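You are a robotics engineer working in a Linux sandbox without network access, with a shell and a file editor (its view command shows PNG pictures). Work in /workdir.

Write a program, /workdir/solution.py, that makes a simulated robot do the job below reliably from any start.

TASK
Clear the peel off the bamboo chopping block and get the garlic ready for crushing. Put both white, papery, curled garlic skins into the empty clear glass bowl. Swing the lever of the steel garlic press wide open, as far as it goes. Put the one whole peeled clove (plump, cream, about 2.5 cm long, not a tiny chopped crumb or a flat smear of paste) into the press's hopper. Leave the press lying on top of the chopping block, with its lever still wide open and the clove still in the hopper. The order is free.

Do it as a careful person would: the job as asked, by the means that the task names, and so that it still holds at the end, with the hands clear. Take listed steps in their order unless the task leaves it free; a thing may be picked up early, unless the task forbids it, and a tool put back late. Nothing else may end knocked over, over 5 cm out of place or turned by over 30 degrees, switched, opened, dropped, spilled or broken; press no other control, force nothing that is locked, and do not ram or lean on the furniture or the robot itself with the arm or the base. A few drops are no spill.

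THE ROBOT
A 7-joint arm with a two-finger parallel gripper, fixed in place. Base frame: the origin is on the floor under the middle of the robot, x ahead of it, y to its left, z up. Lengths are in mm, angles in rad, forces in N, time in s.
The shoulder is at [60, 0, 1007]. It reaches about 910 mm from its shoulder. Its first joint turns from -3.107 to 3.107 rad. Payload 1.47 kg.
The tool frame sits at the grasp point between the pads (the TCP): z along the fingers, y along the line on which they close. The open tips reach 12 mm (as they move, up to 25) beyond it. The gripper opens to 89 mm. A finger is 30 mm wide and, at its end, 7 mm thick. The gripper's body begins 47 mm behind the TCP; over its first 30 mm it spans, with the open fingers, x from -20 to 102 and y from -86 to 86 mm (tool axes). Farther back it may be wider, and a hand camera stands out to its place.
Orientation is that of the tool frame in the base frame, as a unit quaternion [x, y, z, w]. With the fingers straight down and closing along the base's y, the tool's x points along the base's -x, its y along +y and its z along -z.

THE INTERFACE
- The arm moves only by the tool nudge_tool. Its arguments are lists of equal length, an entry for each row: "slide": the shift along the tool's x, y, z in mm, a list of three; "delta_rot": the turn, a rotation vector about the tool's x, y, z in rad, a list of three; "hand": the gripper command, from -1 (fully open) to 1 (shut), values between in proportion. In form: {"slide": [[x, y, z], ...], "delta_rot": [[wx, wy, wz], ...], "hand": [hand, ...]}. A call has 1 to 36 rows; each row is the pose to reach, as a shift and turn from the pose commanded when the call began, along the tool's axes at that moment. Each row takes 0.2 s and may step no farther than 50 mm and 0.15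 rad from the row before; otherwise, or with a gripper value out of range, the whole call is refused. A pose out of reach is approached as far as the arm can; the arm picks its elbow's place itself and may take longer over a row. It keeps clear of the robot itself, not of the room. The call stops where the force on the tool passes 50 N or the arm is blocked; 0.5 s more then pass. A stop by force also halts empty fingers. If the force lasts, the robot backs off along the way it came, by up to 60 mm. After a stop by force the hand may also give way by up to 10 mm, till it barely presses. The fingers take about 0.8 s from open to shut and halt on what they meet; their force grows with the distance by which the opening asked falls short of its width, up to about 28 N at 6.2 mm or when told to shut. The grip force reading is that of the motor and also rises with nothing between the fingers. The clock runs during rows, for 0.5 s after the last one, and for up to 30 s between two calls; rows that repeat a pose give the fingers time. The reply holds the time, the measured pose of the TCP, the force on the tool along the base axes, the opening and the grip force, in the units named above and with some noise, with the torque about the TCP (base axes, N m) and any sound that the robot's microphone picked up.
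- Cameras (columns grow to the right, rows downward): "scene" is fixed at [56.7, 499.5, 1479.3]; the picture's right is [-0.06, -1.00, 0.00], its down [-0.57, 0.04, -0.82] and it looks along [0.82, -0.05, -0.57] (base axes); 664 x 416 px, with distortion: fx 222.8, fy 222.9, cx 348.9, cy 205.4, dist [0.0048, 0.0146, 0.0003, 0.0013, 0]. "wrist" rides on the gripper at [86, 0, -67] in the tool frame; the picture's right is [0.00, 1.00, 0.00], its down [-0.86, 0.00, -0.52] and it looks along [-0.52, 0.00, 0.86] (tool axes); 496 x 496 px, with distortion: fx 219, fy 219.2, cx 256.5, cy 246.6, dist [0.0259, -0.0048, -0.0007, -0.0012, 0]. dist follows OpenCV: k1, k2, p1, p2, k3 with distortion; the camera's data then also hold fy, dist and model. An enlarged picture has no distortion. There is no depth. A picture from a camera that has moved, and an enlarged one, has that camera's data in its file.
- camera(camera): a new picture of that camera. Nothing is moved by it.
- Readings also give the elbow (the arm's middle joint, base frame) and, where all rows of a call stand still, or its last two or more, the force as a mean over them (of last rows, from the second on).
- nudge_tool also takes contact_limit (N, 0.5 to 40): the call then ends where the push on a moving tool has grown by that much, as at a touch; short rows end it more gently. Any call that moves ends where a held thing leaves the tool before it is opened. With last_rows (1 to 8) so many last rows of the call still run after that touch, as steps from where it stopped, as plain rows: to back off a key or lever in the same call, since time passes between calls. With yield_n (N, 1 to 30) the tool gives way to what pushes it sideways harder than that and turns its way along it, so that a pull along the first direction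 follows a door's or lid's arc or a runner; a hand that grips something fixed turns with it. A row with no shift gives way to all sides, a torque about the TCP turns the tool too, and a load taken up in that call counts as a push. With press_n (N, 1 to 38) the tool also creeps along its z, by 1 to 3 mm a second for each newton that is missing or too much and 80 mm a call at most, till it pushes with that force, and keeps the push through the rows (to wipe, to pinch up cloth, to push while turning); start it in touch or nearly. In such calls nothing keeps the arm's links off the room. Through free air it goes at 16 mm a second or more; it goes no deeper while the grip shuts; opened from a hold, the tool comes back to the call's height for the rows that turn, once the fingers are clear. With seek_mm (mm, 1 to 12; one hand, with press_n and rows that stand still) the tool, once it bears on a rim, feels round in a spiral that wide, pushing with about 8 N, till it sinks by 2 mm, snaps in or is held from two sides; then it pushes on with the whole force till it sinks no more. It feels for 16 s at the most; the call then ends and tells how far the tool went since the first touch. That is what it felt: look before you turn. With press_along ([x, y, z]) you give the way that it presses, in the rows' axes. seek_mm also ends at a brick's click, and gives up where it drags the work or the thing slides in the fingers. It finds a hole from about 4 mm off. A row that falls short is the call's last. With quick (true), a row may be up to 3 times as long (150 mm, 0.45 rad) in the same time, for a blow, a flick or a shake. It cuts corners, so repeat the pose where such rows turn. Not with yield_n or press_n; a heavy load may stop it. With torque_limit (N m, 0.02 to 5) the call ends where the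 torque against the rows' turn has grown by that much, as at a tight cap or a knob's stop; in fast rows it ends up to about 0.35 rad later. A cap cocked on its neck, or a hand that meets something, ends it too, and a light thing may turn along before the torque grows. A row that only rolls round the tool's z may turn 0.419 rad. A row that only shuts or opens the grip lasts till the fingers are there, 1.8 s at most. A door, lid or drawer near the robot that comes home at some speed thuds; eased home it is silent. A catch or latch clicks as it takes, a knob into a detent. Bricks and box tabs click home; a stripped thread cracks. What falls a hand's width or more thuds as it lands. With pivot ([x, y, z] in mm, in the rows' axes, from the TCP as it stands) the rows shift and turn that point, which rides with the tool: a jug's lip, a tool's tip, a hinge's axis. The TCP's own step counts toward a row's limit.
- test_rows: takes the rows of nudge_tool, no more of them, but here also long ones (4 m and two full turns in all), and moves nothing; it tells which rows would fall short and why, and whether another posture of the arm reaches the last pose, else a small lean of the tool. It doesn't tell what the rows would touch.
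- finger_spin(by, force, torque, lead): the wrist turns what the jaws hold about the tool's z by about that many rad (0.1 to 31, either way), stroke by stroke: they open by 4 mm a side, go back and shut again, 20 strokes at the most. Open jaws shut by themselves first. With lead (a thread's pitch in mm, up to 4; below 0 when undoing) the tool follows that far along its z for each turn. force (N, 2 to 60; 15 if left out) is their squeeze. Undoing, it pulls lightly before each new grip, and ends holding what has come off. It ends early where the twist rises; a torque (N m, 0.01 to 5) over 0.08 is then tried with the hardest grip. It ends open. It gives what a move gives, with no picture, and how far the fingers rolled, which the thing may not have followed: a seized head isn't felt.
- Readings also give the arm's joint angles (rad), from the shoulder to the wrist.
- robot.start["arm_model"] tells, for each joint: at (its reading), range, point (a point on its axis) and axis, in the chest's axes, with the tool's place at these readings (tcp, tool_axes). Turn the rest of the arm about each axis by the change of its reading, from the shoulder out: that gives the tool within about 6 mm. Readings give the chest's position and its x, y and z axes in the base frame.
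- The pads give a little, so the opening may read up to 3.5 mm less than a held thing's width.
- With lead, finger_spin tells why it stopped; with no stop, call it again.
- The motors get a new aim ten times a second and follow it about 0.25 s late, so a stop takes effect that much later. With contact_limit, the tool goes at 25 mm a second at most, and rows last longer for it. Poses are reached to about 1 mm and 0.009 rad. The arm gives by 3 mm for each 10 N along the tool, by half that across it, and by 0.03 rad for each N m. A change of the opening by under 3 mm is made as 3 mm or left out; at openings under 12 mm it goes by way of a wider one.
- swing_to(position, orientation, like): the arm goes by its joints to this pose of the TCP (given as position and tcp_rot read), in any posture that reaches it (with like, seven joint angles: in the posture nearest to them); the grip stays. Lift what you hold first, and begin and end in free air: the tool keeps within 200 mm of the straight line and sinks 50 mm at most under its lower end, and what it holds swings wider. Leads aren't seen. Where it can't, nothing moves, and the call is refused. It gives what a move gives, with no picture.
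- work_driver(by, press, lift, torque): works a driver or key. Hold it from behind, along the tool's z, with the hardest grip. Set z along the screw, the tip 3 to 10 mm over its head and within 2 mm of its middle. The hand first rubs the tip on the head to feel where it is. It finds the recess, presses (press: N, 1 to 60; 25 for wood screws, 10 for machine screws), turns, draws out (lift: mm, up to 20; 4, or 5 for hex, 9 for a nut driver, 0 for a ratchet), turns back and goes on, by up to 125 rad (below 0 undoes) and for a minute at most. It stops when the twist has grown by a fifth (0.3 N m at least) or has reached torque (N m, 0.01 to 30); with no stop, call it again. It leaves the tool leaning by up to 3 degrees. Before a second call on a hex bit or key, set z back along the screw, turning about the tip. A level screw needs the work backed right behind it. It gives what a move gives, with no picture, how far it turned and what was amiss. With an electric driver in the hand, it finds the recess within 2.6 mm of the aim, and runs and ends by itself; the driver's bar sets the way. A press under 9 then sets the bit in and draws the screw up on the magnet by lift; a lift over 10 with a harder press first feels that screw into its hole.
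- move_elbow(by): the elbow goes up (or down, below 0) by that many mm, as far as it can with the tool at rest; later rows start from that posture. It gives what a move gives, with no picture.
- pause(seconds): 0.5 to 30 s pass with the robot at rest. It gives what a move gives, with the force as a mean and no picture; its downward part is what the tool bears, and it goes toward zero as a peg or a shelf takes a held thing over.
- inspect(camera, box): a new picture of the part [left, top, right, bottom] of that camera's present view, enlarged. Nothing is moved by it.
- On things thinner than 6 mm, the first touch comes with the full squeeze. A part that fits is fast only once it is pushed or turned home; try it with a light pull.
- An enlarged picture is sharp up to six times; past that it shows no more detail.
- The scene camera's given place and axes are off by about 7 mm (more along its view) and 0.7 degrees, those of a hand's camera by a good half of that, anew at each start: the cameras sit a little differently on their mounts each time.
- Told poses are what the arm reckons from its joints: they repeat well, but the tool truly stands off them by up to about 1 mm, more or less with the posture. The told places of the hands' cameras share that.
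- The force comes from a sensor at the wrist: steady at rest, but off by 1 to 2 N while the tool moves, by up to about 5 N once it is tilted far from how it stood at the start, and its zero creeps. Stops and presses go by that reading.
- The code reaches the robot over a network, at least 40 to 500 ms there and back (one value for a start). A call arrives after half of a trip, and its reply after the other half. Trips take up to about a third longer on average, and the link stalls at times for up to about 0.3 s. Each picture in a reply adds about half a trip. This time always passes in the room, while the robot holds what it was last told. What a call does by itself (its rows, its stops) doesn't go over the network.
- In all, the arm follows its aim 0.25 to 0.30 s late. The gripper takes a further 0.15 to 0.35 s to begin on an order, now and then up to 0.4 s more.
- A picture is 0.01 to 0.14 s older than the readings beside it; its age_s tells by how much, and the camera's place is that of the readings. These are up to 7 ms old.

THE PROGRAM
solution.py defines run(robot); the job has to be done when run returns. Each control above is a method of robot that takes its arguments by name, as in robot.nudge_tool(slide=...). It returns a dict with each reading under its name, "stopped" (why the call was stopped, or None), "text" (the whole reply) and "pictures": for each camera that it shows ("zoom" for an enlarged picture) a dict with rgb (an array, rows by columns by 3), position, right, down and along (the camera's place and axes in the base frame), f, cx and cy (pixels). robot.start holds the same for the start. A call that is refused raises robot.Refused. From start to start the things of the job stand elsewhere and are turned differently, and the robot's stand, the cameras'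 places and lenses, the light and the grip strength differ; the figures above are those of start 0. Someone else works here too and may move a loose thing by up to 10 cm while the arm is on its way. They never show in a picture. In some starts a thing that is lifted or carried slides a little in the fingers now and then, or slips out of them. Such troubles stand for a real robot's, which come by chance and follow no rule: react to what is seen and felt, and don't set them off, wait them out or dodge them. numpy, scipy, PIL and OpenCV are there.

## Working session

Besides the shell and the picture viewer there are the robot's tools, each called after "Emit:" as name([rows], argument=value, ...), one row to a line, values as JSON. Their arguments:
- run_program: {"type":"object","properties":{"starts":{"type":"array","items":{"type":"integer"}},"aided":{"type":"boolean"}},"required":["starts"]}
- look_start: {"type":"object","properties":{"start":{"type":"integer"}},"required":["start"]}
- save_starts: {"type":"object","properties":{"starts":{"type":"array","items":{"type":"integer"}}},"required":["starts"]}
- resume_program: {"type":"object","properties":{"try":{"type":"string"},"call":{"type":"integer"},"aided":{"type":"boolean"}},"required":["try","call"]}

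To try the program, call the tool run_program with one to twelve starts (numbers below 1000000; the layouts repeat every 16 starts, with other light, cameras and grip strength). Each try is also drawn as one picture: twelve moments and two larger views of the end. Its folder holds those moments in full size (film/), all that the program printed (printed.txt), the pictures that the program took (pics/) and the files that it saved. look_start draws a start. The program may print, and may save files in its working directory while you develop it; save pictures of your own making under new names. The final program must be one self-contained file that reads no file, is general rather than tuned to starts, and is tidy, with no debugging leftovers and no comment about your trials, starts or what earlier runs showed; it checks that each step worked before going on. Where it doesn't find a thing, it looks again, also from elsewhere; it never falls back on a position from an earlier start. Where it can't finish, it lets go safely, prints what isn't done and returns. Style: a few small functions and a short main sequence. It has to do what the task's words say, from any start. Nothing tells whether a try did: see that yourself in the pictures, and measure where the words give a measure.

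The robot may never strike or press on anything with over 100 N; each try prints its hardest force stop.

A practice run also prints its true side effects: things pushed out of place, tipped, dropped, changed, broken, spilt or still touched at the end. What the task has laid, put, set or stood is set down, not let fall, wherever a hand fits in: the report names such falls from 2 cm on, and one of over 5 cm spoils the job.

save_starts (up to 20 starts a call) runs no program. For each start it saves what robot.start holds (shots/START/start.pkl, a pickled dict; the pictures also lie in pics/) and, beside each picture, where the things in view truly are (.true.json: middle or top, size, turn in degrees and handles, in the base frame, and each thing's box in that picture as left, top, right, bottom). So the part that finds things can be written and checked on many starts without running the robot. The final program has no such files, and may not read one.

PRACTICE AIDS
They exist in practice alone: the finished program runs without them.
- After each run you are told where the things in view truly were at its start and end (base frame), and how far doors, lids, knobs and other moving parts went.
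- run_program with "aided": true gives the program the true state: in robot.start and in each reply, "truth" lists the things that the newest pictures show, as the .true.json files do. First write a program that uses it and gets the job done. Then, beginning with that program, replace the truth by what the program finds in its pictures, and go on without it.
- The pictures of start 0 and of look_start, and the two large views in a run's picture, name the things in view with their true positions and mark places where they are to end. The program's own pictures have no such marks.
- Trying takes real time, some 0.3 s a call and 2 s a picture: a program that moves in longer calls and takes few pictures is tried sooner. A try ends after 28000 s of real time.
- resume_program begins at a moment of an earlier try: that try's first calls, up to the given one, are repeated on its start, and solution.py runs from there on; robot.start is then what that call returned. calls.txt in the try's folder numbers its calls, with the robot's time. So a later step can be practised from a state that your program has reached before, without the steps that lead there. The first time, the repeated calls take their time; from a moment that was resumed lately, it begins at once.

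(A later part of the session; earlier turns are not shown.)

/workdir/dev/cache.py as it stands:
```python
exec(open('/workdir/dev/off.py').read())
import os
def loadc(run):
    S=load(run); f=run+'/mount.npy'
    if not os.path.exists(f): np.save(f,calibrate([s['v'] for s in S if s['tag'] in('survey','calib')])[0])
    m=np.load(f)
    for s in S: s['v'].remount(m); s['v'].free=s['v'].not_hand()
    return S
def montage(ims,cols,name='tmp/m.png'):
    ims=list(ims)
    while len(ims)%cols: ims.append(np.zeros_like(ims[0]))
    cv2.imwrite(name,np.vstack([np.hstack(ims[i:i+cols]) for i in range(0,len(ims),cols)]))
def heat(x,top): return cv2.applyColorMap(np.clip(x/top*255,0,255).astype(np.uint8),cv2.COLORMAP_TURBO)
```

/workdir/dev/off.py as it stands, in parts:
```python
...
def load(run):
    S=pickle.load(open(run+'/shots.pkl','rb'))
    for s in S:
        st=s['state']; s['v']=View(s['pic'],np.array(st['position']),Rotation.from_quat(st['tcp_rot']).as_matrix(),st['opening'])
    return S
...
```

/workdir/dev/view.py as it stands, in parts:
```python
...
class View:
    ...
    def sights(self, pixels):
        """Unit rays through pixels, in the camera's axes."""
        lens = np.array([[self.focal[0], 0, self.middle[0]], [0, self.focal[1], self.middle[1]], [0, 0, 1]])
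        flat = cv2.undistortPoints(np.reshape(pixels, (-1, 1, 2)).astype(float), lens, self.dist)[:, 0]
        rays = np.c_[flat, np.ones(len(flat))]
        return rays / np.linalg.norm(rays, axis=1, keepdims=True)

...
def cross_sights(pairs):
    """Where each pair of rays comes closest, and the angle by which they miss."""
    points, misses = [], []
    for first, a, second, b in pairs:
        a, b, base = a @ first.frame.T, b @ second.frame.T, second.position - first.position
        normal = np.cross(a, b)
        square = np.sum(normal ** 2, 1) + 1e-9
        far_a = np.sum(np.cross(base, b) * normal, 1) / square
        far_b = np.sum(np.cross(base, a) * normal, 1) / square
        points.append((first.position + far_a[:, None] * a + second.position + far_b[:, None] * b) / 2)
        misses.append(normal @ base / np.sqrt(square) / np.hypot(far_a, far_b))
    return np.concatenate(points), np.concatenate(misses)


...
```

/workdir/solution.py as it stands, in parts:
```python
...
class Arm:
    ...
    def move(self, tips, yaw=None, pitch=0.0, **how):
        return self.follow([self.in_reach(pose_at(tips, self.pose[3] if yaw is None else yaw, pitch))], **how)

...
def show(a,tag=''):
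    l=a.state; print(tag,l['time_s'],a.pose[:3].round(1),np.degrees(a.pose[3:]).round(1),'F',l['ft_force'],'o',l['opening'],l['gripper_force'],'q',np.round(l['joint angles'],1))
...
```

View /workdir/runs/011_start6/film.png

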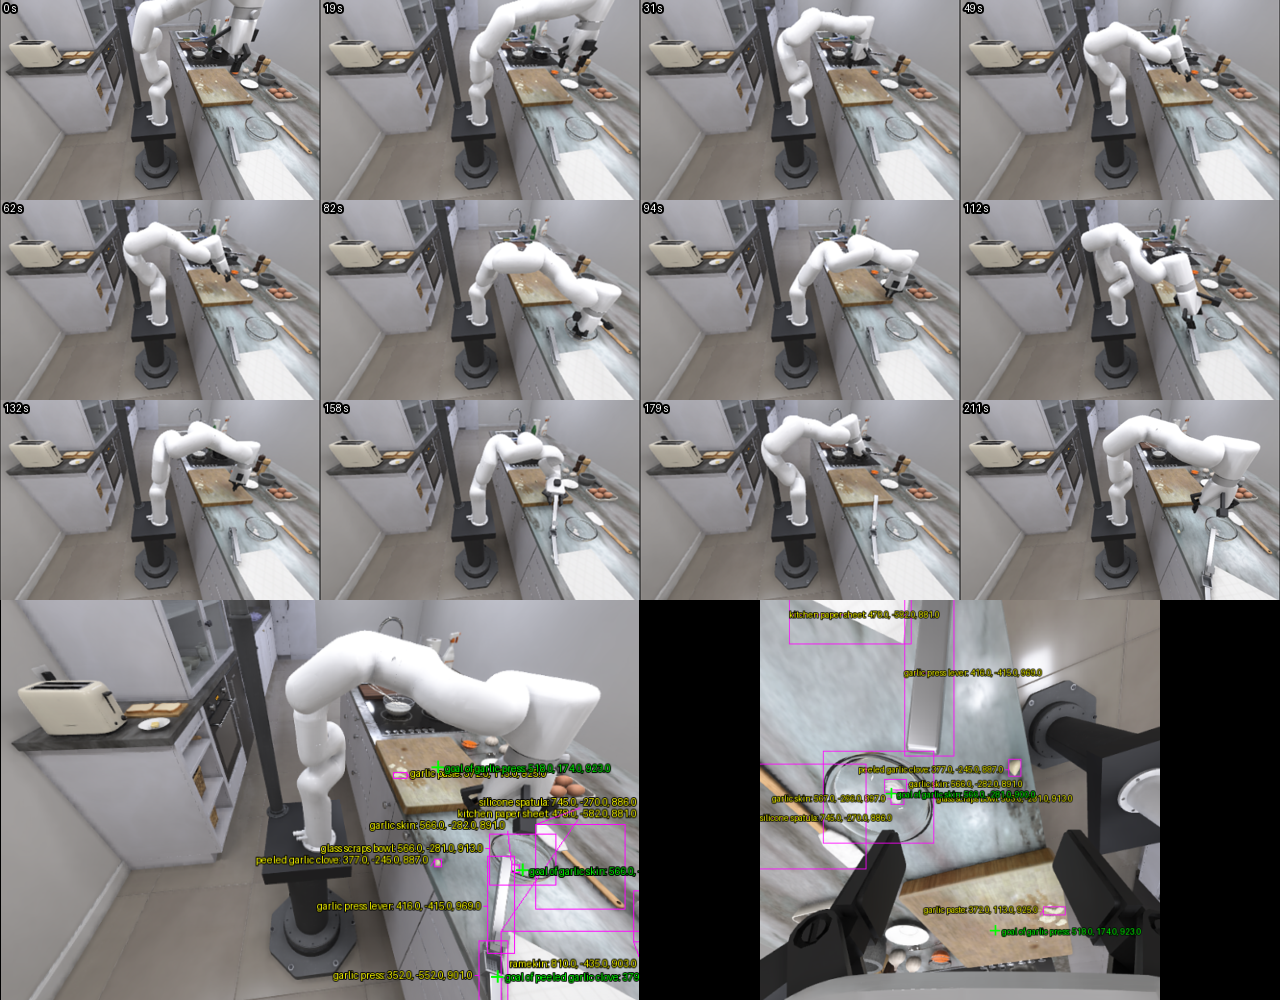

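```bash
cd /workdir; python3 tmp/b.py 2>&1 | tail -60; python3 - <<'E'
import pickle,numpy as np
for s in (0,5,8):
    d=pickle.load(open(f'shots/{s}/start.pkl','rb')); print(d['chest position'],d['position'],d['arm_model']['point'][0])
print(d['arm_model']['range']); print(d.keys())
E
```

```text
runs/011_start5 block garlic skin 53.4 [12.  8.]
runs/014_start10 lost garlic skin garlic skin 4.4 [28. 19.]
runs/014_start4 block garlic skin 4.2 [36. 20.]
runs/014_start4 top garlic skin again garlic skin 4.2 [29. 18.]
runs/014_start4 lost garlic skin garlic skin 5.5 [30. 16.]
runs/014_start4 top garlic skin again garlic skin 4.7 [34. 19.]
('crumb of garlic', 'block', True) 84 
    [ 0.06  9.19  8.04  1.07  0.48  2.27 -0.12 -0.11 -0.02] 
    [ 1.37 12.97 11.1   2.47  0.99  4.   -0.09 -0.09 -0.  ] 
    [ 7.46 70.23 21.57  3.62  1.    5.36  0.03  0.01  0.04]
('garlic paste', 'block', True) 36 
    [ 0.29 32.23 20.41  0.99  0.88  5.99 -0.14 -0.13 -0.02] 
    [ 1.76 40.47 31.48  1.34  0.98 10.76 -0.13 -0.12 -0.01] 
    [ 7.15 53.18 32.63  1.67  0.99 13.52 -0.13 -0.11 -0.01]
('garlic skin', 'block', True) 43 
    [ 0.25 29.59 15.36  0.8   0.91  4.28 -0.25 -0.14 -0.14] 
    [ 1.42 32.39 19.46  1.28  0.98  9.6  -0.23 -0.11 -0.13] 
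    [ 4.21 38.09 23.92  1.95  0.99 12.84 -0.2  -0.1  -0.09]
('garlic skin', 'hover', False) 16 
    [ 0.14 28.11 15.74  1.34  0.95 10.59 -0.26 -0.14 -0.14] 
    [ 1.99 34.26 17.51  1.92  0.98 15.57 -0.24 -0.12 -0.12] 
    [ 3.47 40.39 22.9   2.86  1.   24.2  -0.22 -0.11 -0.09]
('garlic skin', 'hover', True) 29 
    [ 0.42 29.26 14.65  0.8   0.84  8.15 -0.26 -0.13 -0.14] 
    [ 1.16 32.7  18.71  1.1   0.95 14.71 -0.24 -0.11 -0.13] 
    [ 2.81 38.48 21.37  1.82  0.99 25.99 -0.19 -0.09 -0.07]
('garlic skin', 'lost', False) 21 
    [ 0.51 27.7  15.74  1.22  0.96  5.64 -0.27 -0.15 -0.14] 
    [ 2.15 31.47 17.62  1.96  0.98  8.14 -0.25 -0.13 -0.11] 
    [ 5.48 34.79 22.66  2.66  0.99 11.34 -0.23 -0.12 -0.1 ]
('garlic skin', 'top', False) 16 
    [ 0.66 29.1  16.61  1.32  0.98  7.79 -0.26 -0.14 -0.14] 
    [ 2.33 32.12 17.65  1.99  0.99 11.7  -0.25 -0.13 -0.12] 
    [ 4.69 34.52 21.26  3.    0.99 13.94 -0.23 -0.11 -0.1 ]
('garlic skin', 'top', True) 29 
    [ 0.2  29.55 14.68  0.97  0.91  4.93 -0.26 -0.13 -0.14] 
    [ 1.24 30.71 18.65  1.37  0.97 16.17 -0.24 -0.11 -0.13] 
    [ 3.7  35.2  21.43  1.98  0.99 25.11 -0.21 -0.1  -0.09]
('peeled garlic clove', 'block', True) 22 
    [ 0.79 21.95 17.7   0.71  0.84  6.33 -0.12 -0.11 -0.01] 
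    [ 2.22 26.53 19.5   1.1   0.99  8.44 -0.07 -0.1   0.02] 
    [ 3.8  28.36 21.68  1.63  1.   12.48 -0.06 -0.08  0.03]
('peeled garlic clove', 'hover', True) 18 
    [ 0.61 23.21 17.12  0.93  0.98 11.54 -0.1  -0.11  0.  ] 
    [ 1.95 26.69 18.21  1.33  0.99 16.8  -0.06 -0.09  0.03] 
    [ 3.93 29.65 18.92  1.67  1.   23.06 -0.05 -0.08  0.04]
('peeled garlic clove', 'lost', True) 12 
    [ 0.61 24.71 16.68  0.84  0.81  9.79 -0.1  -0.11 -0.  ] 
    [ 2.11 25.82 18.09  1.29  0.99 14.07 -0.09 -0.1   0.01] 
    [ 3.2  27.27 20.64  2.23  1.   18.21 -0.07 -0.09  0.03]
('peeled garlic clove', 'top', True) 18 
    [ 0.22 24.92 17.09  0.81  0.79 13.12 -0.1  -0.11  0.  ] 
    [ 1.63 26.03 18.19  1.23  0.99 15.96 -0.06 -0.1   0.03] 
    [ 3.28 26.81 18.96  2.05  0.99 22.17 -0.05 -0.08  0.04]
[0.0, -0.3, 1007.1] [383.3, -60.8, 1225.2] [60.0, 0.0, 0.0]
[0.1, 0.2, 1006.9] [381.4, -162.6, 1192.7] [60.0, 0.0, 0.0]
[-0.0, -0.1, 1006.8] [370.6, -127.4, 1262.5] [60.0, 0.0, 0.0]
[[-3.05433, 3.05433], [-2.02458, 2.05949], [-3.05433, 3.05433], [-0.05236, 3.15905], [-3.05433, 3.05433], [-1.65806, 3.10669], [-3.05433, 3.05433]]
dict_keys(['stopped', 'text', 'time_s', 'position', 'tcp_rot', 'ft_force', 'ft_torque', 'opening', 'gripper_force', 'joint angles', 'elbow', 'chest position', 'chest axes', 'pictures', 'arm_model'])
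```

```bash
cd /workdir; cat > dev/main.py <<'E'
"""Puts the garlic skins into the glass bowl, lays the press open on the chopping block and loads the clove.

Lengths are in mm, angles in rad. A pose of the hand is [x, y, z of the finger tips, yaw, lean along x, lean along y].
A place of a thing is [x, y, z of what it stands on, heading]; the press's origin is under its hinge.
"""
from types import SimpleNamespace

import cv2
import numpy as np
from scipy import ndimage
from scipy.optimize import least_squares
from scipy.spatial.transform import Rotation

UP = np.array([0.0, 0.0, 1.0])
FULL_OPEN, PINCH_OPEN, TIP_LENGTH = 89.0, 33.0, 25.0
WRIST_BACK, WRIST_SIDE, ARM_REACH = 272.0, 76.0, 644.0
CAMERA_FROM_TIPS, CAMERA_TILT = np.array([86.0, 0.0, -92.0]), 0.54
SURVEY = [((370, -220, 320), np.pi, -CAMERA_TILT), ((370, 220, 320), np.pi, -CAMERA_TILT),
          ((440, 30, 270), np.pi / 2, 0.0), ((440, -30, 270), 3 * np.pi / 2, 0.0)]
SURVEY_SHIFTS = [(0, 0, 0), (60, -130, 30), (60, 130, 30)]
WORK_MIDDLE, WORK_HALF = (550, 0), (330, 600)

BLOCK_HALF, BLOCK_HEIGHT = np.array([175.0, 225.0]), 43.0
BOWL_RADIUS, BOWL_HEIGHT, BOWL_FLOOR = 70.0, 65.0, 5.0
HINGE, HOPPER, PRESS_GRIP = np.array([0, 0, 35.5]), np.array([25.0, 0, 29]), np.array([31.0, 0, 6])
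PRESS_LENGTH, LEVER_GRIP, LEVER_SLANT, WIDE_OPEN = 181.0, 125.0, np.radians(67), np.radians(140)
# Length, width, and yellowness and olive tint against the wood, each with its spread.
LOOKS = {"skin": ((33, 19, -0.23, -0.12), (5, 3.5, 0.035, 0.025)),
         "clove": ((26, 18.5, -0.07, 0.02), (3, 2, 0.03, 0.025))}


class Setback(Exception):
    """A step did not work out; the hand lets go, and the step begins again with a new look."""


def expect(condition, complaint):
    if not condition:
        raise Setback(complaint)


# ---------------------------------------------------------------- geometry

def heading(angle):
    return np.stack([np.cos(angle), np.sin(angle), np.zeros_like(angle)], -1)


def wrap(angle, period=2 * np.pi):
    return (angle + period / 2) % period - period / 2


def apart(a, b):
    """Distance seen from above."""
    return np.linalg.norm(a[..., :2] - b[..., :2], axis=-1)


def off_line(point, start, end):
    """Distance from a line segment, seen from above."""
    start, way = start[..., :2], (end - start)[..., :2]
    share = np.clip(np.sum((point[..., :2] - start) * way, -1) / (np.sum(way ** 2, -1) + 1e-9), 0, 1)
    return apart(start + share[..., None] * way, point)


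def placed(points, place):
    """Points of a thing in the base frame, for one place or for many."""
    points, place = np.asarray(points, float), np.asarray(place, float)
    place = place.reshape(place.shape[:-1] + (1,) * (points.ndim - 1) + (4,))
    flat = (points[..., 0] + 1j * points[..., 1]) * np.exp(1j * place[..., 3])
    return np.stack([flat.real, flat.imag, points[..., 2] + 0 * flat.real], -1) + place[..., :3]


def relative(points, place):
    """Points of the base frame in the axes of a thing."""
    return placed(points - place[:3], [0, 0, 0, -place[3]])


def grid(middle, half, step):
    x, y = np.meshgrid(*(np.arange(-h, h + step / 2, step) for h in np.broadcast_to(half, 2)))
    return np.stack([x, y, 0 * x], -1) + middle[:3]


def pose_at(tips, yaw, pitch=0.0):
    return np.r_[tips, yaw, pitch * heading(yaw)[:2]]


def tool_axes(pose):
    return (Rotation.from_rotvec([pose[5], -pose[4], 0]) * Rotation.from_euler("ZY", [pose[3], np.pi])).as_matrix()


# ---------------------------------------------------------------- the hand's camera

class View:
    """A picture of the hand's camera; mount is the error of the camera's told place and axes."""

    def __init__(self, picture, tcp, axes, opening, mount):
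        self.rgb, self.tcp, self.axes, self.opening = picture["rgb"], tcp, axes, opening
        self.lens = np.array([[picture["f"], 0, picture["cx"]], [0, picture.get("fy", picture["f"]), picture["cy"]],
                              [0, 0, 1]])
        self.dist = np.array(picture.get("dist", np.zeros(5)), float)
        self.told = picture["position"], np.stack([picture[k] for k in ("right", "down", "along")], 1)
        r, g, b = np.log(cv2.GaussianBlur(self.rgb.astype(np.float32), (0, 0), 0.7) + 4).transpose(2, 0, 1)
        self.tones = np.dstack([(r + g + b) / 3, (r + g) / 2 - b, r - g])
        self.edges = edge_field(self.tones, 1.5)
        self.remount(mount)
        self.hide_hand()

    def remount(self, mount):
        position, frame = self.told
        self.position = position + frame @ mount[:3]
        self.frame = frame @ Rotation.from_rotvec(mount[3:]).as_matrix()

    def project(self, points):
        local = (points - self.position) @ self.frame
        x, y = np.moveaxis(np.clip(local[..., :2] / np.maximum(local[..., 2:], 1.0), -2.5, 2.5), -1, 0)
        k1, k2, p1, p2, _ = self.dist
        r2 = x * x + y * y
        radial = 1 + k1 * r2 + k2 * r2 * r2
        bent = np.stack([x * radial + 2 * p1 * x * y + p2 * (r2 + 2 * x * x),
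                         y * radial + 2 * p2 * x * y + p1 * (r2 + 2 * y * y)], -1)
        return bent * np.diag(self.lens)[:2] + self.lens[:2, 2]

    def sights(self, pixels):
        """Unit rays through pixels, in the camera's axes."""
        flat = cv2.undistortPoints(np.reshape(pixels, (-1, 1, 2)).astype(float), self.lens, self.dist)[:, 0]
        rays = np.c_[flat, np.ones(len(flat))]
        return rays / np.linalg.norm(rays, axis=1, keepdims=True)

    def sample(self, image, points):
        return cv2.remap(image, self.project(points).astype(np.float32), None, cv2.INTER_LINEAR)

    def hide(self, points):
        cv2.fillConvexPoly(self.free, cv2.convexHull(self.project(points).reshape(-1, 2).astype(np.int32)), 0)

    def hide_hand(self):
        self.free = np.ones(self.rgb.shape[:2], np.uint8)
        gap = self.opening / 2
        tip = np.sqrt(55 ** 2 - (gap - 9) ** 2) - 28
        boxes = [((-22, 24), (-95, 95), (-60, -42))]
        for side in (-1, 1):
            boxes += [((-18, 18), side * np.array([gap - 2, gap + 10]), (-30, tip)),
                      ((-18, 18), side * np.array([gap - 2, gap + 22]), (-45, tip - 18)),
                      ((-18, 20), side * np.array([gap - 12, gap + 44]), (-55, tip - 45))]
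        for box in boxes:
            self.hide(np.stack(np.meshgrid(*box), -1) @ self.axes.T + self.tcp)


def matched_sights(views):
    sift = cv2.SIFT_create(1500, contrastThreshold=0.008)
    found = [sift.detectAndCompute(cv2.cvtColor(v.rgb, cv2.COLOR_RGB2GRAY), v.free) for v in views]
    pairs = []
    for i, j in zip(*np.tril_indices(len(views), -1)):
        good = [a for a, b in cv2.BFMatcher().knnMatch(found[i][1], found[j][1], k=2) if a.distance < 0.8 * b.distance]
        if good:
            pairs.append((views[i], views[i].sights([found[i][0][m.queryIdx].pt for m in good]),
                          views[j], views[j].sights([found[j][0][m.trainIdx].pt for m in good])))
    return pairs


def cross_sights(pairs):
    """Where each pair of rays comes closest, and the angle by which they miss."""
    points, misses = [], []
    for first, a, second, b in pairs:
        a, b, base = a @ first.frame.T, b @ second.frame.T, second.position - first.position
        normal = np.cross(a, b)
        square = np.sum(normal ** 2, 1) + 1e-9
        far_a, far_b = (np.sum(np.cross(base, ray) * normal, 1) / square for ray in (b, a))
        points.append((first.position + far_a[:, None] * a + second.position + far_b[:, None] * b) / 2)
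        misses.append(normal @ base / np.sqrt(square) / np.hypot(far_a, far_b))
    return np.concatenate(points), np.concatenate(misses)


def calibrate(views):
    """The mount that makes the views agree, and the heights of the points that they share."""
    pairs, scale, error = matched_sights(views), np.repeat([3, 0.006], 3), np.zeros(6)

    def misses(guess, keep):
        for view in views:
            view.remount(guess * scale)
        return np.r_[cross_sights(pairs)[1][keep] / 0.0015, guess]

    for gate in (0.03, 0.008, 0.004):
        points, miss = cross_sights(pairs)
        keep = (np.abs(miss) < gate) & (np.abs(points[:, 2] - np.median(points[:, 2])) < 120)
        error = least_squares(misses, error, args=(keep,), loss="cauchy", f_scale=gate / 0.004).x
        misses(error, keep)
    return error * scale, cross_sights(pairs)[0][keep, 2]


def counter_height(heights):
    """The level with the most points on it and on a block's top above it."""
    levels = np.arange(heights.min(), heights.max(), 0.5)[:, None]
    votes = [np.exp(-((heights - levels - step) / 4) ** 2).sum(1) for step in (0, BLOCK_HEIGHT)]
    return levels[np.argmax(votes[0] * votes[1]), 0]


# ---------------------------------------------------------------- rigid things, found by their edges

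def wire(*lines, step, weight=1.0):
    """Strokes along lines and their mirror images, each as two ends of x, y, z and a weight (below 0: no edge)."""
    strokes = []
    for line in lines:
        for a, b in zip(line[:-1], line[1:]):
            stops = np.linspace([*a, weight], [*b, weight], max(2, round(np.linalg.norm(np.subtract(a, b)) / step) + 1))
            strokes += list(zip(stops[:-1], stops[1:]))
    return np.concatenate([strokes, np.multiply(strokes, [1, -1, 1, 1])])


def lever_wire(angle):
    strokes = wire([(-4, 9.5, 41), (PRESS_LENGTH, 9.5, 43)], step=6)
    strokes[..., :3] = (strokes[..., :3] - HINGE) @ Rotation.from_euler("y", angle).as_matrix() + HINGE
    return strokes


# A model is a list of parts, all of which have to show.
BLOCK = [wire(BLOCK_HALF[[0, 1, 1]] * [(1, 0, 0), (1, 1, 0), (-1, 1, 0), (-1, 0, 0)], step=12)]
BOWL = [wire((BOWL_RADIUS - 1) * heading(np.linspace(0, np.pi, 37)) + (BOWL_HEIGHT - 1) * UP, step=6)]
HOPPER_SIDES = wire([(7.5, 10, 29), (7.5, 15.5, 29), (42.5, 15.5, 29), (42.5, 10, 29)], [(-6, 15, 40), (6, 15, 40)], step=2.5)
SHUT_PRESS = [HOPPER_SIDES,
              np.concatenate([lever_wire(0), wire([(5, 2, 41), (175, 2, 43)], step=6, weight=-0.7),
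                              wire([(-40, 9.5, 41), (-14, 9.5, 41)], [(191, 9.5, 43), (217, 9.5, 43)], step=5, weight=-1)]),
              wire([(-4, 0, 41), (-4, 9, 41)], [(PRESS_LENGTH, 0, 43), (PRESS_LENGTH, 9, 43)], step=2.5)]
OPEN_PRESS = [HOPPER_SIDES,
              wire([(7.5, 0, 29), (7.5, 10, 29)], [(42.5, 0, 29), (42.5, 10, 29)], step=1.5),
              wire([(46, 9.5, 28), (105, 9.5, 15), (180, 9.5, 8.5)], step=8)]


def edge_field(tones, blur):
    """How clearly an edge runs through each pixel, as a vector that points along twice its direction."""
    down, across = np.gradient(cv2.GaussianBlur(tones[..., :2], (0, 0), 0.6), axis=(0, 1))
    slope = across + 1j * down
    field = -np.sum(slope ** 2, 2) / (np.sum(np.abs(slope) ** 2, 2) + 0.05 ** 2)
    return cv2.GaussianBlur(np.dstack([field.real, field.imag]), (0, 0), blur)


def stroke_vectors(ends, strokes):
    """The edge field that strokes with these ends would have."""
    way = ends[..., 1, :] - ends[..., 0, :]
    return heading(2 * np.arctan2(way[..., 1], way[..., 0]))[..., :2] * strokes[:, 0, 3:]


def disc(radius):
    return cv2.getStructuringElement(cv2.MORPH_ELLIPSE, (2 * radius + 1,) * 2)


def sweep(views, model, middle, half, count=3, turns=np.arange(0, 2 * np.pi, 0.05), step=2.0):
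    """The likeliest rough places of a model on the level of middle."""
    strokes = np.concatenate(model)
    reach = int(np.hypot(*strokes[..., :2].T).max() / step) + 2
    points = grid(middle[:3] + np.median(strokes[..., 2]) * UP, np.add(half, reach * step), step)
    seen = [cv2.erode(v.sample(v.free, points), disc(3))[..., None] for v in views]
    field = sum(edge_field(v.sample(v.tones, points), 0.7) * s for v, s in zip(views, seen)) / (sum(seen) + np.float32(0.5))
    scores = []
    for ends in placed(strokes, np.outer(turns, [0, 0, 0, 1])):
        stencil = np.zeros((2 * reach + 1, 2 * reach + 1, 2), np.float32)
        x, y, _ = np.round(ends.mean(1).T / step).astype(int) + reach
        np.add.at(stencil, (y, x), stroke_vectors(ends, strokes))
        scores.append(cv2.matchTemplate(field, stencil, cv2.TM_CCORR))
    best, turn, places = np.max(scores, 0), np.argmax(scores, 0), []
    for _ in range(count):
        y, x = np.unravel_index(best.argmax(), best.shape)
        places.append(np.r_[points[y + reach, x + reach, :2], middle[2], turns[turn[y, x]]])
        cv2.circle(best, (int(x), int(y)), int(30 / step), 0, -1)
    return places


def agreement(views, model, places):
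    """How well the views show the model at each of the places, from 0 to 1."""
    parts = []
    for strokes in model:
        total, count = 0.3, 1.0
        for view in views:
            ends = view.project(placed(strokes, places))
            pixels = ends.mean(-2).astype(np.float32)
            seen, edges = (cv2.remap(image, pixels, None, cv2.INTER_LINEAR) for image in (view.free, view.edges))
            total = total + np.sum(seen * np.sum(edges * stroke_vectors(ends, strokes), -1), 1)
            count = count + np.sum(seen * (strokes[:, 0, 3] > 0), 1)
        parts.append(np.clip(total / count, 0.02, 1))
    return np.exp(np.mean(np.log(parts), 0))


def settle(views, model, place):
    """The place near the given one at which the model agrees best, and its agreement."""
    steps = np.linspace(-1, 1, 9)
    steps = np.stack(np.meshgrid(steps, steps, 0, 1.5 * steps / np.concatenate(model).max()), -1).reshape(-1, 4)
    for span in (6, 3, 1):
        scores = agreement(views, model, place + span * steps)
        place = place + span * steps[scores.argmax()]
    return SimpleNamespace(place=place, score=scores.max(), model=model)


# ---------------------------------------------------------------- bits of garlic, found by their outlines

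def crispness(tones, seen):
    """How far the slopes of the colour stand out of the ground's grain."""
    tones = np.dstack([cv2.GaussianBlur(tones[..., k], (0, 0), blur) for k, blur in enumerate((0.8, 1.3, 1.3))])
    slopes = np.stack(np.gradient(tones - cv2.GaussianBlur(tones, (0, 0), 3), axis=(0, 1)), 2)
    plain = seen
    for _ in range(4):
        weights = np.linalg.inv(np.cov(slopes[plain][::7].reshape(-1, 3).T)).astype(np.float32)
        crisp = np.sqrt(np.sum(slopes @ weights * slopes, (2, 3)) / 6)
        plain = seen & (crisp < 2)
    return crisp * seen


def enclosed(edges):
    patches, _ = ndimage.label(cv2.morphologyEx(np.uint8(edges), cv2.MORPH_CLOSE, disc(3)) == 0)
    ground = (np.bincount(patches.ravel())[patches] > 4000) & (patches > 0)
    return cv2.dilate(cv2.erode(np.uint8(~ground), disc(11)), disc(8))


def describe(points, colours, sharpness):
    colour = np.median(colours, 0)
    alike = np.linalg.norm(colours - colour, axis=1)
    points = points[alike <= max(0.1, np.median(alike))]
    spread, axes = np.linalg.eigh(np.cov(points[:, :2].T))
    size = 4 * np.sqrt(spread[::-1])
    looks = np.r_[size, colour[0], colour[0] - colour[1]]
    misfits = {kind: np.sum(((looks - usual) / leeway) ** 2) for kind, (usual, leeway) in LOOKS.items()}
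    kind, score = min(misfits, key=misfits.get), sharpness * np.sqrt(len(points) / 1400)
    return SimpleNamespace(place=np.r_[points.mean(0), np.arctan2(axes[1, 1], axes[0, 1])], size=size, looks=looks, score=score,
                           kind=kind if misfits[kind] < 12 and score > 4 else "scrap", misfit=misfits[kind])


def find_bits(view, middle, half, wood):
    """The small things that lie on the level of middle, the clearest first."""
    points = grid(middle, half, 0.5)
    seen = cv2.erode(view.sample(view.free, points + 7 * UP), disc(6)) > 0
    if seen.mean() < 0.05:
        return []
    tones = view.sample(view.tones, points + 7 * UP)
    crisp = crispness(tones, seen)
    ridge = np.log(cv2.dilate(crisp, disc(2)) + 0.1)
    colour = (cv2.GaussianBlur(tones, (0, 0), 1.5) - wood)[..., 1:]
    masks = [enclosed(crisp > level) for level in (1.9, 2.4, 3.0, 4.0, 5.5)]
    masks.append(cv2.morphologyEx(np.uint8(seen & (colour[..., 1] - colour[..., 0] > 0.07)), cv2.MORPH_OPEN, disc(5)))
    found, bits = [], []
    for outline in (o for mask in masks for o in cv2.findContours(mask, cv2.RETR_LIST, cv2.CHAIN_APPROX_NONE)[0]):
        if 200 < cv2.contourArea(outline) < 9000:
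            blob = cv2.drawContours(np.zeros_like(masks[0]), [outline], 0, 1, -1) > 0
            found.append(describe(points[blob], colour[blob], np.exp(ridge[outline[:, 0, 1], outline[:, 0, 0]].mean())))
    for bit in sorted(found, key=lambda b: -b.score):
        if bit.score > 2.2 and all(apart(bit.place, other.place) > 14 for other in bits):
            bits.append(bit)
    return bits


def bit_outline(bit):
    return placed(heading(np.arange(0, 2 * np.pi, 0.2)) * np.r_[bit.size / 2, 0] + 7 * UP, bit.place)


# ---------------------------------------------------------------- the arm

class Arm:
    def __init__(self, robot):
        self.robot, self.state, self.jaws, self.mount = robot, robot.start, FULL_OPEN, np.zeros(6)
        self.shoulder = np.array(robot.start["chest position"]) + robot.start["arm_model"]["point"][0]
        self.safe_height = self.shoulder[2] + 110
        self.finder = View(robot.start["pictures"]["wrist"], self.tcp, self.axes, self.jaws, self.mount)

    @property
    def tcp(self):
        return np.array(self.state["position"], float)

    @property
    def axes(self):
        return Rotation.from_quat(self.state["tcp_rot"]).as_matrix()

    @property
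    def pose(self):
        _, y, z = self.axes.T
        lean = z[:2] / np.sinc(np.arccos(np.clip(-z[2], -1, 1)) / np.pi)
        y = Rotation.from_rotvec([-lean[1], lean[0], 0]).apply(y)
        wound = self.easy_yaw(self.tcp) - self.state["joint angles"][6]
        return np.r_[self.tcp + TIP_LENGTH * z, wound + wrap(np.arctan2(-y[0], y[1]) - wound), lean]

    @property
    def holding(self):
        return self.state["gripper_force"] > 2.5 and self.state["opening"] > max(self.jaws, 5)

    def bearing(self, point):
        return np.arctan2(point[..., 1] - self.shoulder[1], point[..., 0] - self.shoulder[0])

    def easy_yaw(self, point, like=None, period=2 * np.pi):
        """The yaw in the middle of the wrist's range over a point, or the nearest to it that equals like."""
        middle = self.bearing(point) + np.pi
        return middle if like is None else middle + wrap(like - middle, period)

    def spare_reach(self, tips, along):
        wrist = tips - WRIST_BACK * along - self.shoulder
        axial = np.sum(wrist * along, -1)
        return ARM_REACH - np.hypot(axial, np.sqrt(np.sum(wrist ** 2, -1) - axial ** 2) - WRIST_SIDE)

    def in_reach(self, pose):
        """The pose, leant outward as far as it takes to reach it."""
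        for lean in np.arange(0, 0.8, 0.02):
            leant = pose + np.r_[0, 0, 0, 0, lean * heading(self.bearing(pose))[:2]]
            if self.spare_reach(leant[:3], tool_axes(leant)[:, 2]) >= 0:
                break
        return leant

    def nudge(self, slides, turns, **limits):
        self.state = self.robot.nudge_tool(slide=np.array(slides).tolist(), delta_rot=np.array(turns).tolist(),
                                           hand=[float(1 - 2 * self.jaws / FULL_OPEN)] * len(slides), **limits)

    def set_jaws(self, opening):
        self.jaws = opening
        self.nudge(np.zeros((3, 3)), np.zeros((3, 3)))

    def follow(self, poses, step=40.0, turn=0.13, **limits):
        """Moves through the poses; tells whether it came to their end."""
        path = [self.pose]
        for pose in map(self.in_reach, poses):
            way = pose - path[-1]
            count = np.ceil(max(np.linalg.norm(way[:3]) / step, (abs(way[3]) + np.hypot(*way[4:])) / turn, 1))
            path += list(np.linspace(path[-1], pose, int(count) + 1)[1:])
        for first in range(1, len(path), 36):
            rows, tcp, axes = path[first:first + 36], self.tcp, self.axes
            self.nudge([(row[:3] - TIP_LENGTH * tool_axes(row)[:, 2] - tcp) @ axes for row in rows],
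                       [Rotation.from_matrix(axes.T @ tool_axes(row)).as_rotvec() for row in rows], **limits)
            miss = self.pose - rows[-1]
            if self.state["stopped"] or np.linalg.norm(miss[:3]) > 12 or np.linalg.norm(miss[3:]) > 0.08:
                return False
        return True

    def shift(self, by, **how):
        return self.follow([self.pose + np.r_[by, 0, 0, 0]], **how)

    def travel(self, pose, jaws=None):
        """Goes to a pose by way of a height at which nothing is in the way, and sets the jaws up there."""
        if self.pose[2] < self.safe_height - 10:
            expect(self.shift((self.safe_height - self.pose[2]) * UP), "the hand could not rise")
        self.jaws = self.jaws if jaws is None else jaws
        above = np.r_[pose[:2], max(pose[2], self.safe_height), pose[3:]]
        expect(self.follow([above, pose]), "the hand did not get where it was going")

    def carry(self, tips, yaw=None, **how):
        """Moves what is held; a small slide in the fingers only interrupts the move."""
        for _ in range(3):
            arrived = self.follow([pose_at(tips, self.pose[3] if yaw is None else yaw)], **{"step": 20, "turn": 0.1, **how})
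            expect(self.holding, "what was carried slipped out")
            if arrived:
                return
        raise Setback("the way is blocked")

    def lower(self, tips, slack, touch=2):
        """Feels its way down over the last slack mm; gives the height over tips at which it stopped."""
        yaw = self.pose[3]
        if self.follow([pose_at(tips + slack * UP, yaw)], step=10, contact_limit=touch + 1):
            self.follow([pose_at(tips - 5 * UP, yaw)], step=2, contact_limit=touch)
        return self.pose[2] - tips[2]

    def pinch(self):
        """Shuts the jaws bit by bit, no farther than a lasting light grip takes."""
        for opening in np.arange(26, 6, -3.1):
            self.set_jaws(opening)
            if self.state["gripper_force"] > 5:
                self.set_jaws(opening)
                if self.state["gripper_force"] > 5:
                    return
        raise Setback("nothing came between the fingers")

    def release(self):
        self.set_jaws(min(FULL_OPEN, self.state["opening"] + 15))

    def let_go(self):
        """Sets down whatever is held, and rises clear."""
        if self.holding:
            self.shift(-200 * UP, step=5, contact_limit=3)
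        self.release()
        self.shift(max(self.safe_height - self.pose[2], 1) * UP, step=20)

    def view(self, point=None, half=None):
        """A picture of the hand's camera, enlarged around a point if one is given."""
        if point is None:
            picture = self.robot.camera(camera="wrist")["pictures"]["wrist"]
        else:
            finder, size = self.finder, self.finder.rgb.shape[0]
            point = finder.tcp + finder.axes @ self.axes.T @ (point[:3] - self.tcp)
            half = np.clip(half * finder.lens[0, 0] / ((point - finder.position) @ finder.frame[:, 2]), size / 12, size / 2)
            middle = np.clip(finder.project(point), half, size - half)
            box = [int(edge) for edge in np.r_[middle - half, middle + half]]
            picture = self.robot.inspect(camera="wrist", box=box)["pictures"]["zoom"]
        return View(picture, self.tcp, self.axes, self.state["opening"], self.mount)

    def put_camera(self, position, yaw, pitch, jaws=None):
        self.travel(pose_at(position - tool_axes(pose_at(position, yaw, pitch)) @ CAMERA_FROM_TIPS, yaw, pitch), jaws)

    def look_down(self, point, half, back=60):
        """Looks straight down from a little nearer than the point, which keeps the glare off it."""
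        position = np.r_[point[:2], self.safe_height + 125] - back * heading(self.bearing(point))
        self.put_camera(position, self.easy_yaw(point), -CAMERA_TILT)
        return self.view(point, half)

    def survey(self, shift):
        views = []
        for offset, yaw, pitch in SURVEY:
            self.put_camera(self.shoulder + offset + shift, yaw, pitch, FULL_OPEN)
            views.append(self.view())
        return views


# ---------------------------------------------------------------- what is where

class Kitchen:
    """The latest sightings, and the ways of looking again."""

    def __init__(self, arm):
        self.arm, self.bits, self.mishaps = arm, [], []
        self.bowl = self.press = self.lever = None
        self.skins_in_bowl, self.loaded = 0, False
        for shift in SURVEY_SHIFTS:
            self.views = arm.survey(shift)
            if self.find_block():
                return
        raise Setback("the chopping block was not found")

    def find_block(self):
        self.arm.mount, heights = calibrate(self.views)
        for view in self.views:
            view.hide_hand()
        self.counter = counter_height(heights)
        top = np.r_[WORK_MIDDLE, self.counter + BLOCK_HEIGHT]
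        guess, = sweep(self.views, BLOCK, top, WORK_HALF, 1, np.arange(-np.pi / 2, np.pi / 2, 0.035), 4.0)
        found = settle(self.views, BLOCK, guess)
        self.block, self.arm.safe_height = found.place, top[2] + 190
        face = placed(grid(np.zeros(3), BLOCK_HALF - (55, 25), 4), self.block)
        self.wood = np.median(np.concatenate([v.sample(v.tones, face)[v.sample(v.free, face) > 0] for v in self.views]), 0)
        return found.score > 0.25

    def inside_block(self, points):
        return np.min(BLOCK_HALF - np.abs(relative(points, self.block)[..., :2]), -1)

    def on_ground(self, point):
        return np.r_[point[:2], self.block[2] if self.inside_block(point[:3]) > 0 else self.counter]

    def spots(self, model, middle, known):
        """Where to look for a thing: at the known spots, then wherever older and newer surveys suggest it."""
        yield from known
        for shift in [None] + SURVEY_SHIFTS:
            if shift is not None:
                self.views = self.arm.survey(shift)
            for level in (self.counter, self.block[2]):
                guesses = sweep(self.views, model, np.r_[WORK_MIDDLE, level], WORK_HALF)
                fits = sorted((settle(self.views, model, guess) for guess in guesses), key=lambda fit: -fit.score)
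                yield from (placed(middle, fit.place) for fit in fits if self.on_ground(fit.place)[2] == level)

    def find_bowl(self):
        for spot in self.spots(BOWL, np.zeros(3), [] if self.bowl is None else [self.bowl[:3]]):
            view = self.arm.look_down(spot + BOWL_HEIGHT * UP, 130)
            guess, = sweep([view], BOWL, self.on_ground(spot), 110, 1, [0.0])
            found = settle([view], BOWL, guess)
            if found.score > 0.35:
                self.bowl = found.place * [1, 1, 1, 0]
                return
        raise Setback("the bowl was not found")

    def count_skins_in_bowl(self):
        self.find_bowl()
        floor = self.bowl[:3] + BOWL_FLOOR * UP
        bits = find_bits(self.arm.view(floor, 70), floor, 65, self.wood)
        area = sum(b.size.prod() for b in bits if apart(b.place, floor) < 42 and b.score > 4 and b.looks[3] < -0.05)
        self.skins_in_bowl = int(area > 350) + int(area > 900)

    def find_press(self):
        middle = np.array([50.0, 0, 0])
        known = [] if self.press is None else [placed(middle, self.press)] + self.mishaps[-1:]
        for spot in self.spots(SHUT_PRESS, middle, known):
            for _ in range(2):
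                view = self.arm.look_down(self.on_ground(spot) + 30 * UP, 180, back=90)
                found = max((settle([view], model, guess) for model in (SHUT_PRESS, OPEN_PRESS)
                             for level in (self.counter, self.block[2])
                             for guess in sweep([view], model, np.r_[spot[:2], level], 150)), key=lambda fit: fit.score)
                if found.score < 0.3:
                    break
                if apart(placed(middle, found.place), spot) < 30 and found.score > 0.42:
                    return self.read_press(view, found)
                spot = placed(middle, found.place)
        raise Setback("the press was not found")

    def read_press(self, view, found):
        self.press, self.lever, self.loaded = found.place, 0.0, False
        if found.model is OPEN_PRESS:
            angles = np.radians(np.arange(40, 151, 2))
            self.lever = max(angles, key=lambda angle: agreement([view], [lever_wire(angle)], found.place[None]))
            inside = placed(grid(HOPPER - 14 * UP, (13, 11), 0.5), self.press)
            close = self.arm.view(placed(HOPPER, self.press), 60)
            self.loaded = np.mean(close.sample(close.tones, inside)[..., 1] - self.wood[1] > -0.16) > 0.15

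    def still_there(self, model, place, least):
        """The place of a thing as seen from just above it, or None if it has been moved."""
        found = settle([self.arm.view(placed(model[0][..., :3].mean((0, 1)), place), 110)], model, place)
        return found.place if found.score > least else None

    def solids(self):
        """Points on the bowl, the press's body and its lever, as separate convex shapes."""
        shapes = []
        if self.bowl is not None:
            rim = BOWL[0][:, 0, :3]
            shapes.append(placed(np.concatenate([rim, rim * [0.9, 0.9, 0.5], rim * [0.5, 0.5, 0]]), self.bowl))
        if self.press is not None:
            body = np.concatenate(OPEN_PRESS)[:, 0, :3]
            shapes += [placed(np.concatenate([body, body * [1, 1, 0]]), self.press),
                       placed(lever_wire(self.lever)[:, 0, :3], self.press)]
        return shapes

    def note_bits(self, view, spot, half):
        """Replaces what is known of the bits around a spot by what the view shows."""
        for shape in self.solids():
            view.hide(shape)
        fresh = [bit for level in (self.counter, self.block[2])
                 for bit in find_bits(view, np.r_[spot[:2], level], half, self.wood)
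                 if self.on_ground(bit.place)[2] == level and np.abs(bit.place - spot[:3].tolist().__add__([0]))[:2].max() < half - 20]
        self.bits = fresh + [bit for bit in self.bits if np.abs(bit.place[:2] - spot[:2]).max() > half - 28
                             and all(apart(bit.place, other.place) > 14 for other in fresh)]

    def look_for_bits(self, spot, half=140, back=60):
        self.note_bits(self.arm.look_down(self.on_ground(spot), half, back), spot, half)

    def scan_block(self, back=60):
        for x, y in ((-1, -1), (1, -1), (1, 1), (-1, 1)):
            self.look_for_bits(placed(np.r_[BLOCK_HALF * (x, y) / 2, 0], self.block), back=back)

    def known(self, kind):
        """The likeliest bits of a kind first; off the block only those near where something was lost."""
        return sorted((bit for bit in self.bits if bit.kind == kind and (
            self.inside_block(bit.place[:3]) > 0 or any(apart(bit.place, spot) < 130 for spot in self.mishaps))),
            key=lambda bit: bit.misfit)

    def search(self, kind):
        """Bits of a kind; with none known, it looks where things went wrong and over the block, from two sides."""
        for back in (60, 130):
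            for spot in self.mishaps[:-4:-1]:
                if not self.known(kind):
                    self.look_for_bits(spot, back=back)
            if not self.known(kind):
                self.scan_block(back)
        return self.known(kind)

    def same_bit(self, bit, within):
        near = [other for other in self.bits if other.kind == bit.kind and apart(other.place, bit.place) < within]
        expect(near, f"the {bit.kind} is no longer where it was")
        return min(near, key=lambda other: apart(other.place, bit.place))

    def obstacles(self, bit):
        edge = placed(BLOCK[0][:, 0, :3], self.block)
        return np.concatenate(self.solids() + [edge] + [bit_outline(other) for other in self.bits
                                                        if other is not bit and other.score > 4])


# ---------------------------------------------------------------- picking up bits

def hand_clearance(pose, points):
    """How far the points stay outside the hand, opened for a pinch."""
    ahead, across, down = ((points - pose[:3]) @ tool_axes(pose)).T
    gaps = [np.abs(across) - PINCH_OPEN / 2 - np.interp(-down, [0, 46, 60, 70], [7, 19, 38, 70]),
            ahead - np.interp(-down, [60, 70], [15, 102]), -ahead - np.interp(-down, [60, 90], [15, 55])]
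    return np.min(np.max(gaps, 0)[down < -2], initial=99)


def best_grip(kitchen, bit, yaw):
    """A pose that takes the bit across its middle, clear of its neighbours and near the yaw; and its clearance."""
    points, choices = kitchen.obstacles(bit), []
    for flip in (0, np.pi):
        for twist in (0, -0.17, 0.17, -0.35, 0.35):
            for along in (0, -4, 4, -8, 8):
                pose = pose_at(placed([along, 0, 0], bit.place), kitchen.arm.easy_yaw(bit.place, bit.place[3] + flip + twist))
                clearance = hand_clearance(pose, points)
                cost = 12 * abs(twist) + 0.4 * abs(along) + abs(pose[3] - yaw) - min(clearance, 5)
                choices.append((cost, pose, clearance))
    return min(choices, key=lambda choice: choice[0])[1:]


def take(kitchen, bit, yaw, lift):
    """Pinches a bit, with the finger tips lift mm over its ground."""
    arm = kitchen.arm
    kitchen.look_for_bits(bit.place, 90)
    bit = kitchen.same_bit(bit, 70)
    pose, _ = best_grip(kitchen, bit, yaw)
    arm.travel(pose + np.r_[45 * UP, 0, 0, 0], PINCH_OPEN)
    kitchen.note_bits(arm.view(bit.place, 60), bit.place, 55)
    bit = kitchen.same_bit(bit, 6)
    pose, clearance = best_grip(kitchen, bit, pose[3])
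    expect(clearance > -4, f"there is no room for the fingers around the {bit.kind}")
    arm.follow([pose + np.r_[30 * UP, 0, 0, 0]], step=15)
    expect(arm.lower(pose[:3], 12) < 5, f"the fingers landed on something beside the {bit.kind}")
    arm.shift(lift * UP)
    kitchen.bits.remove(bit)
    arm.pinch()


def drag_closer(kitchen):
    """Slides the pinched bit to where the hand can take it upright."""
    arm = kitchen.arm
    points = kitchen.obstacles(None)
    ways = [-40 * heading(arm.bearing(arm.pose) + side) for side in (0, -0.4, 0.4, -0.8, 0.8)]
    way = max(ways, key=lambda way: min(hand_clearance(arm.pose + np.r_[way, 0, 0, 0], points), 5))
    arm.follow([pose_at(arm.pose[:3] + way, arm.pose[3])], step=4, contact_limit=10)
    arm.release()
    kitchen.look_for_bits(arm.pose, 90)


# ---------------------------------------------------------------- the skins

def lay_in_bowl(kitchen):
    arm = kitchen.arm
    height = max(kitchen.bowl[2] + BOWL_HEIGHT + 10, kitchen.block[2] + 30)
    arm.carry(np.r_[arm.pose[:2], height], step=10)
    for _ in range(3):
        yaw = arm.easy_yaw(kitchen.bowl)
        offset = (13 if kitchen.skins_in_bowl else -13) * heading(yaw)
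        arm.carry(np.r_[kitchen.bowl[:2], height] + offset, yaw, step=25)
        bowl = kitchen.still_there(BOWL, kitchen.bowl, 0.25)
        if bowl is not None:
            expect(arm.lower(bowl[:3] + offset + BOWL_FLOOR * UP, 25) < 22, "the hand met the bowl")
            arm.shift(UP)
            return arm.release()
        kitchen.find_bowl()
    raise Setback("the bowl does not stay in sight")


def clear_skins(kitchen):
    """Takes one more step with the skins; tells whether both were in the bowl already."""
    arm = kitchen.arm
    kitchen.count_skins_in_bowl()
    skins = kitchen.known("skin") if kitchen.skins_in_bowl == 2 else kitchen.search("skin")
    if not skins:
        expect(kitchen.skins_in_bowl == 2, "a skin was not found")
        return True
    skin = max(skins[:2], key=lambda bit: min(best_grip(kitchen, bit, arm.easy_yaw(bit.place))[1], 5))
    take(kitchen, skin, arm.easy_yaw(skin.place), -2)
    if np.hypot(*arm.pose[4:]) > 0.035:
        drag_closer(kitchen)
    else:
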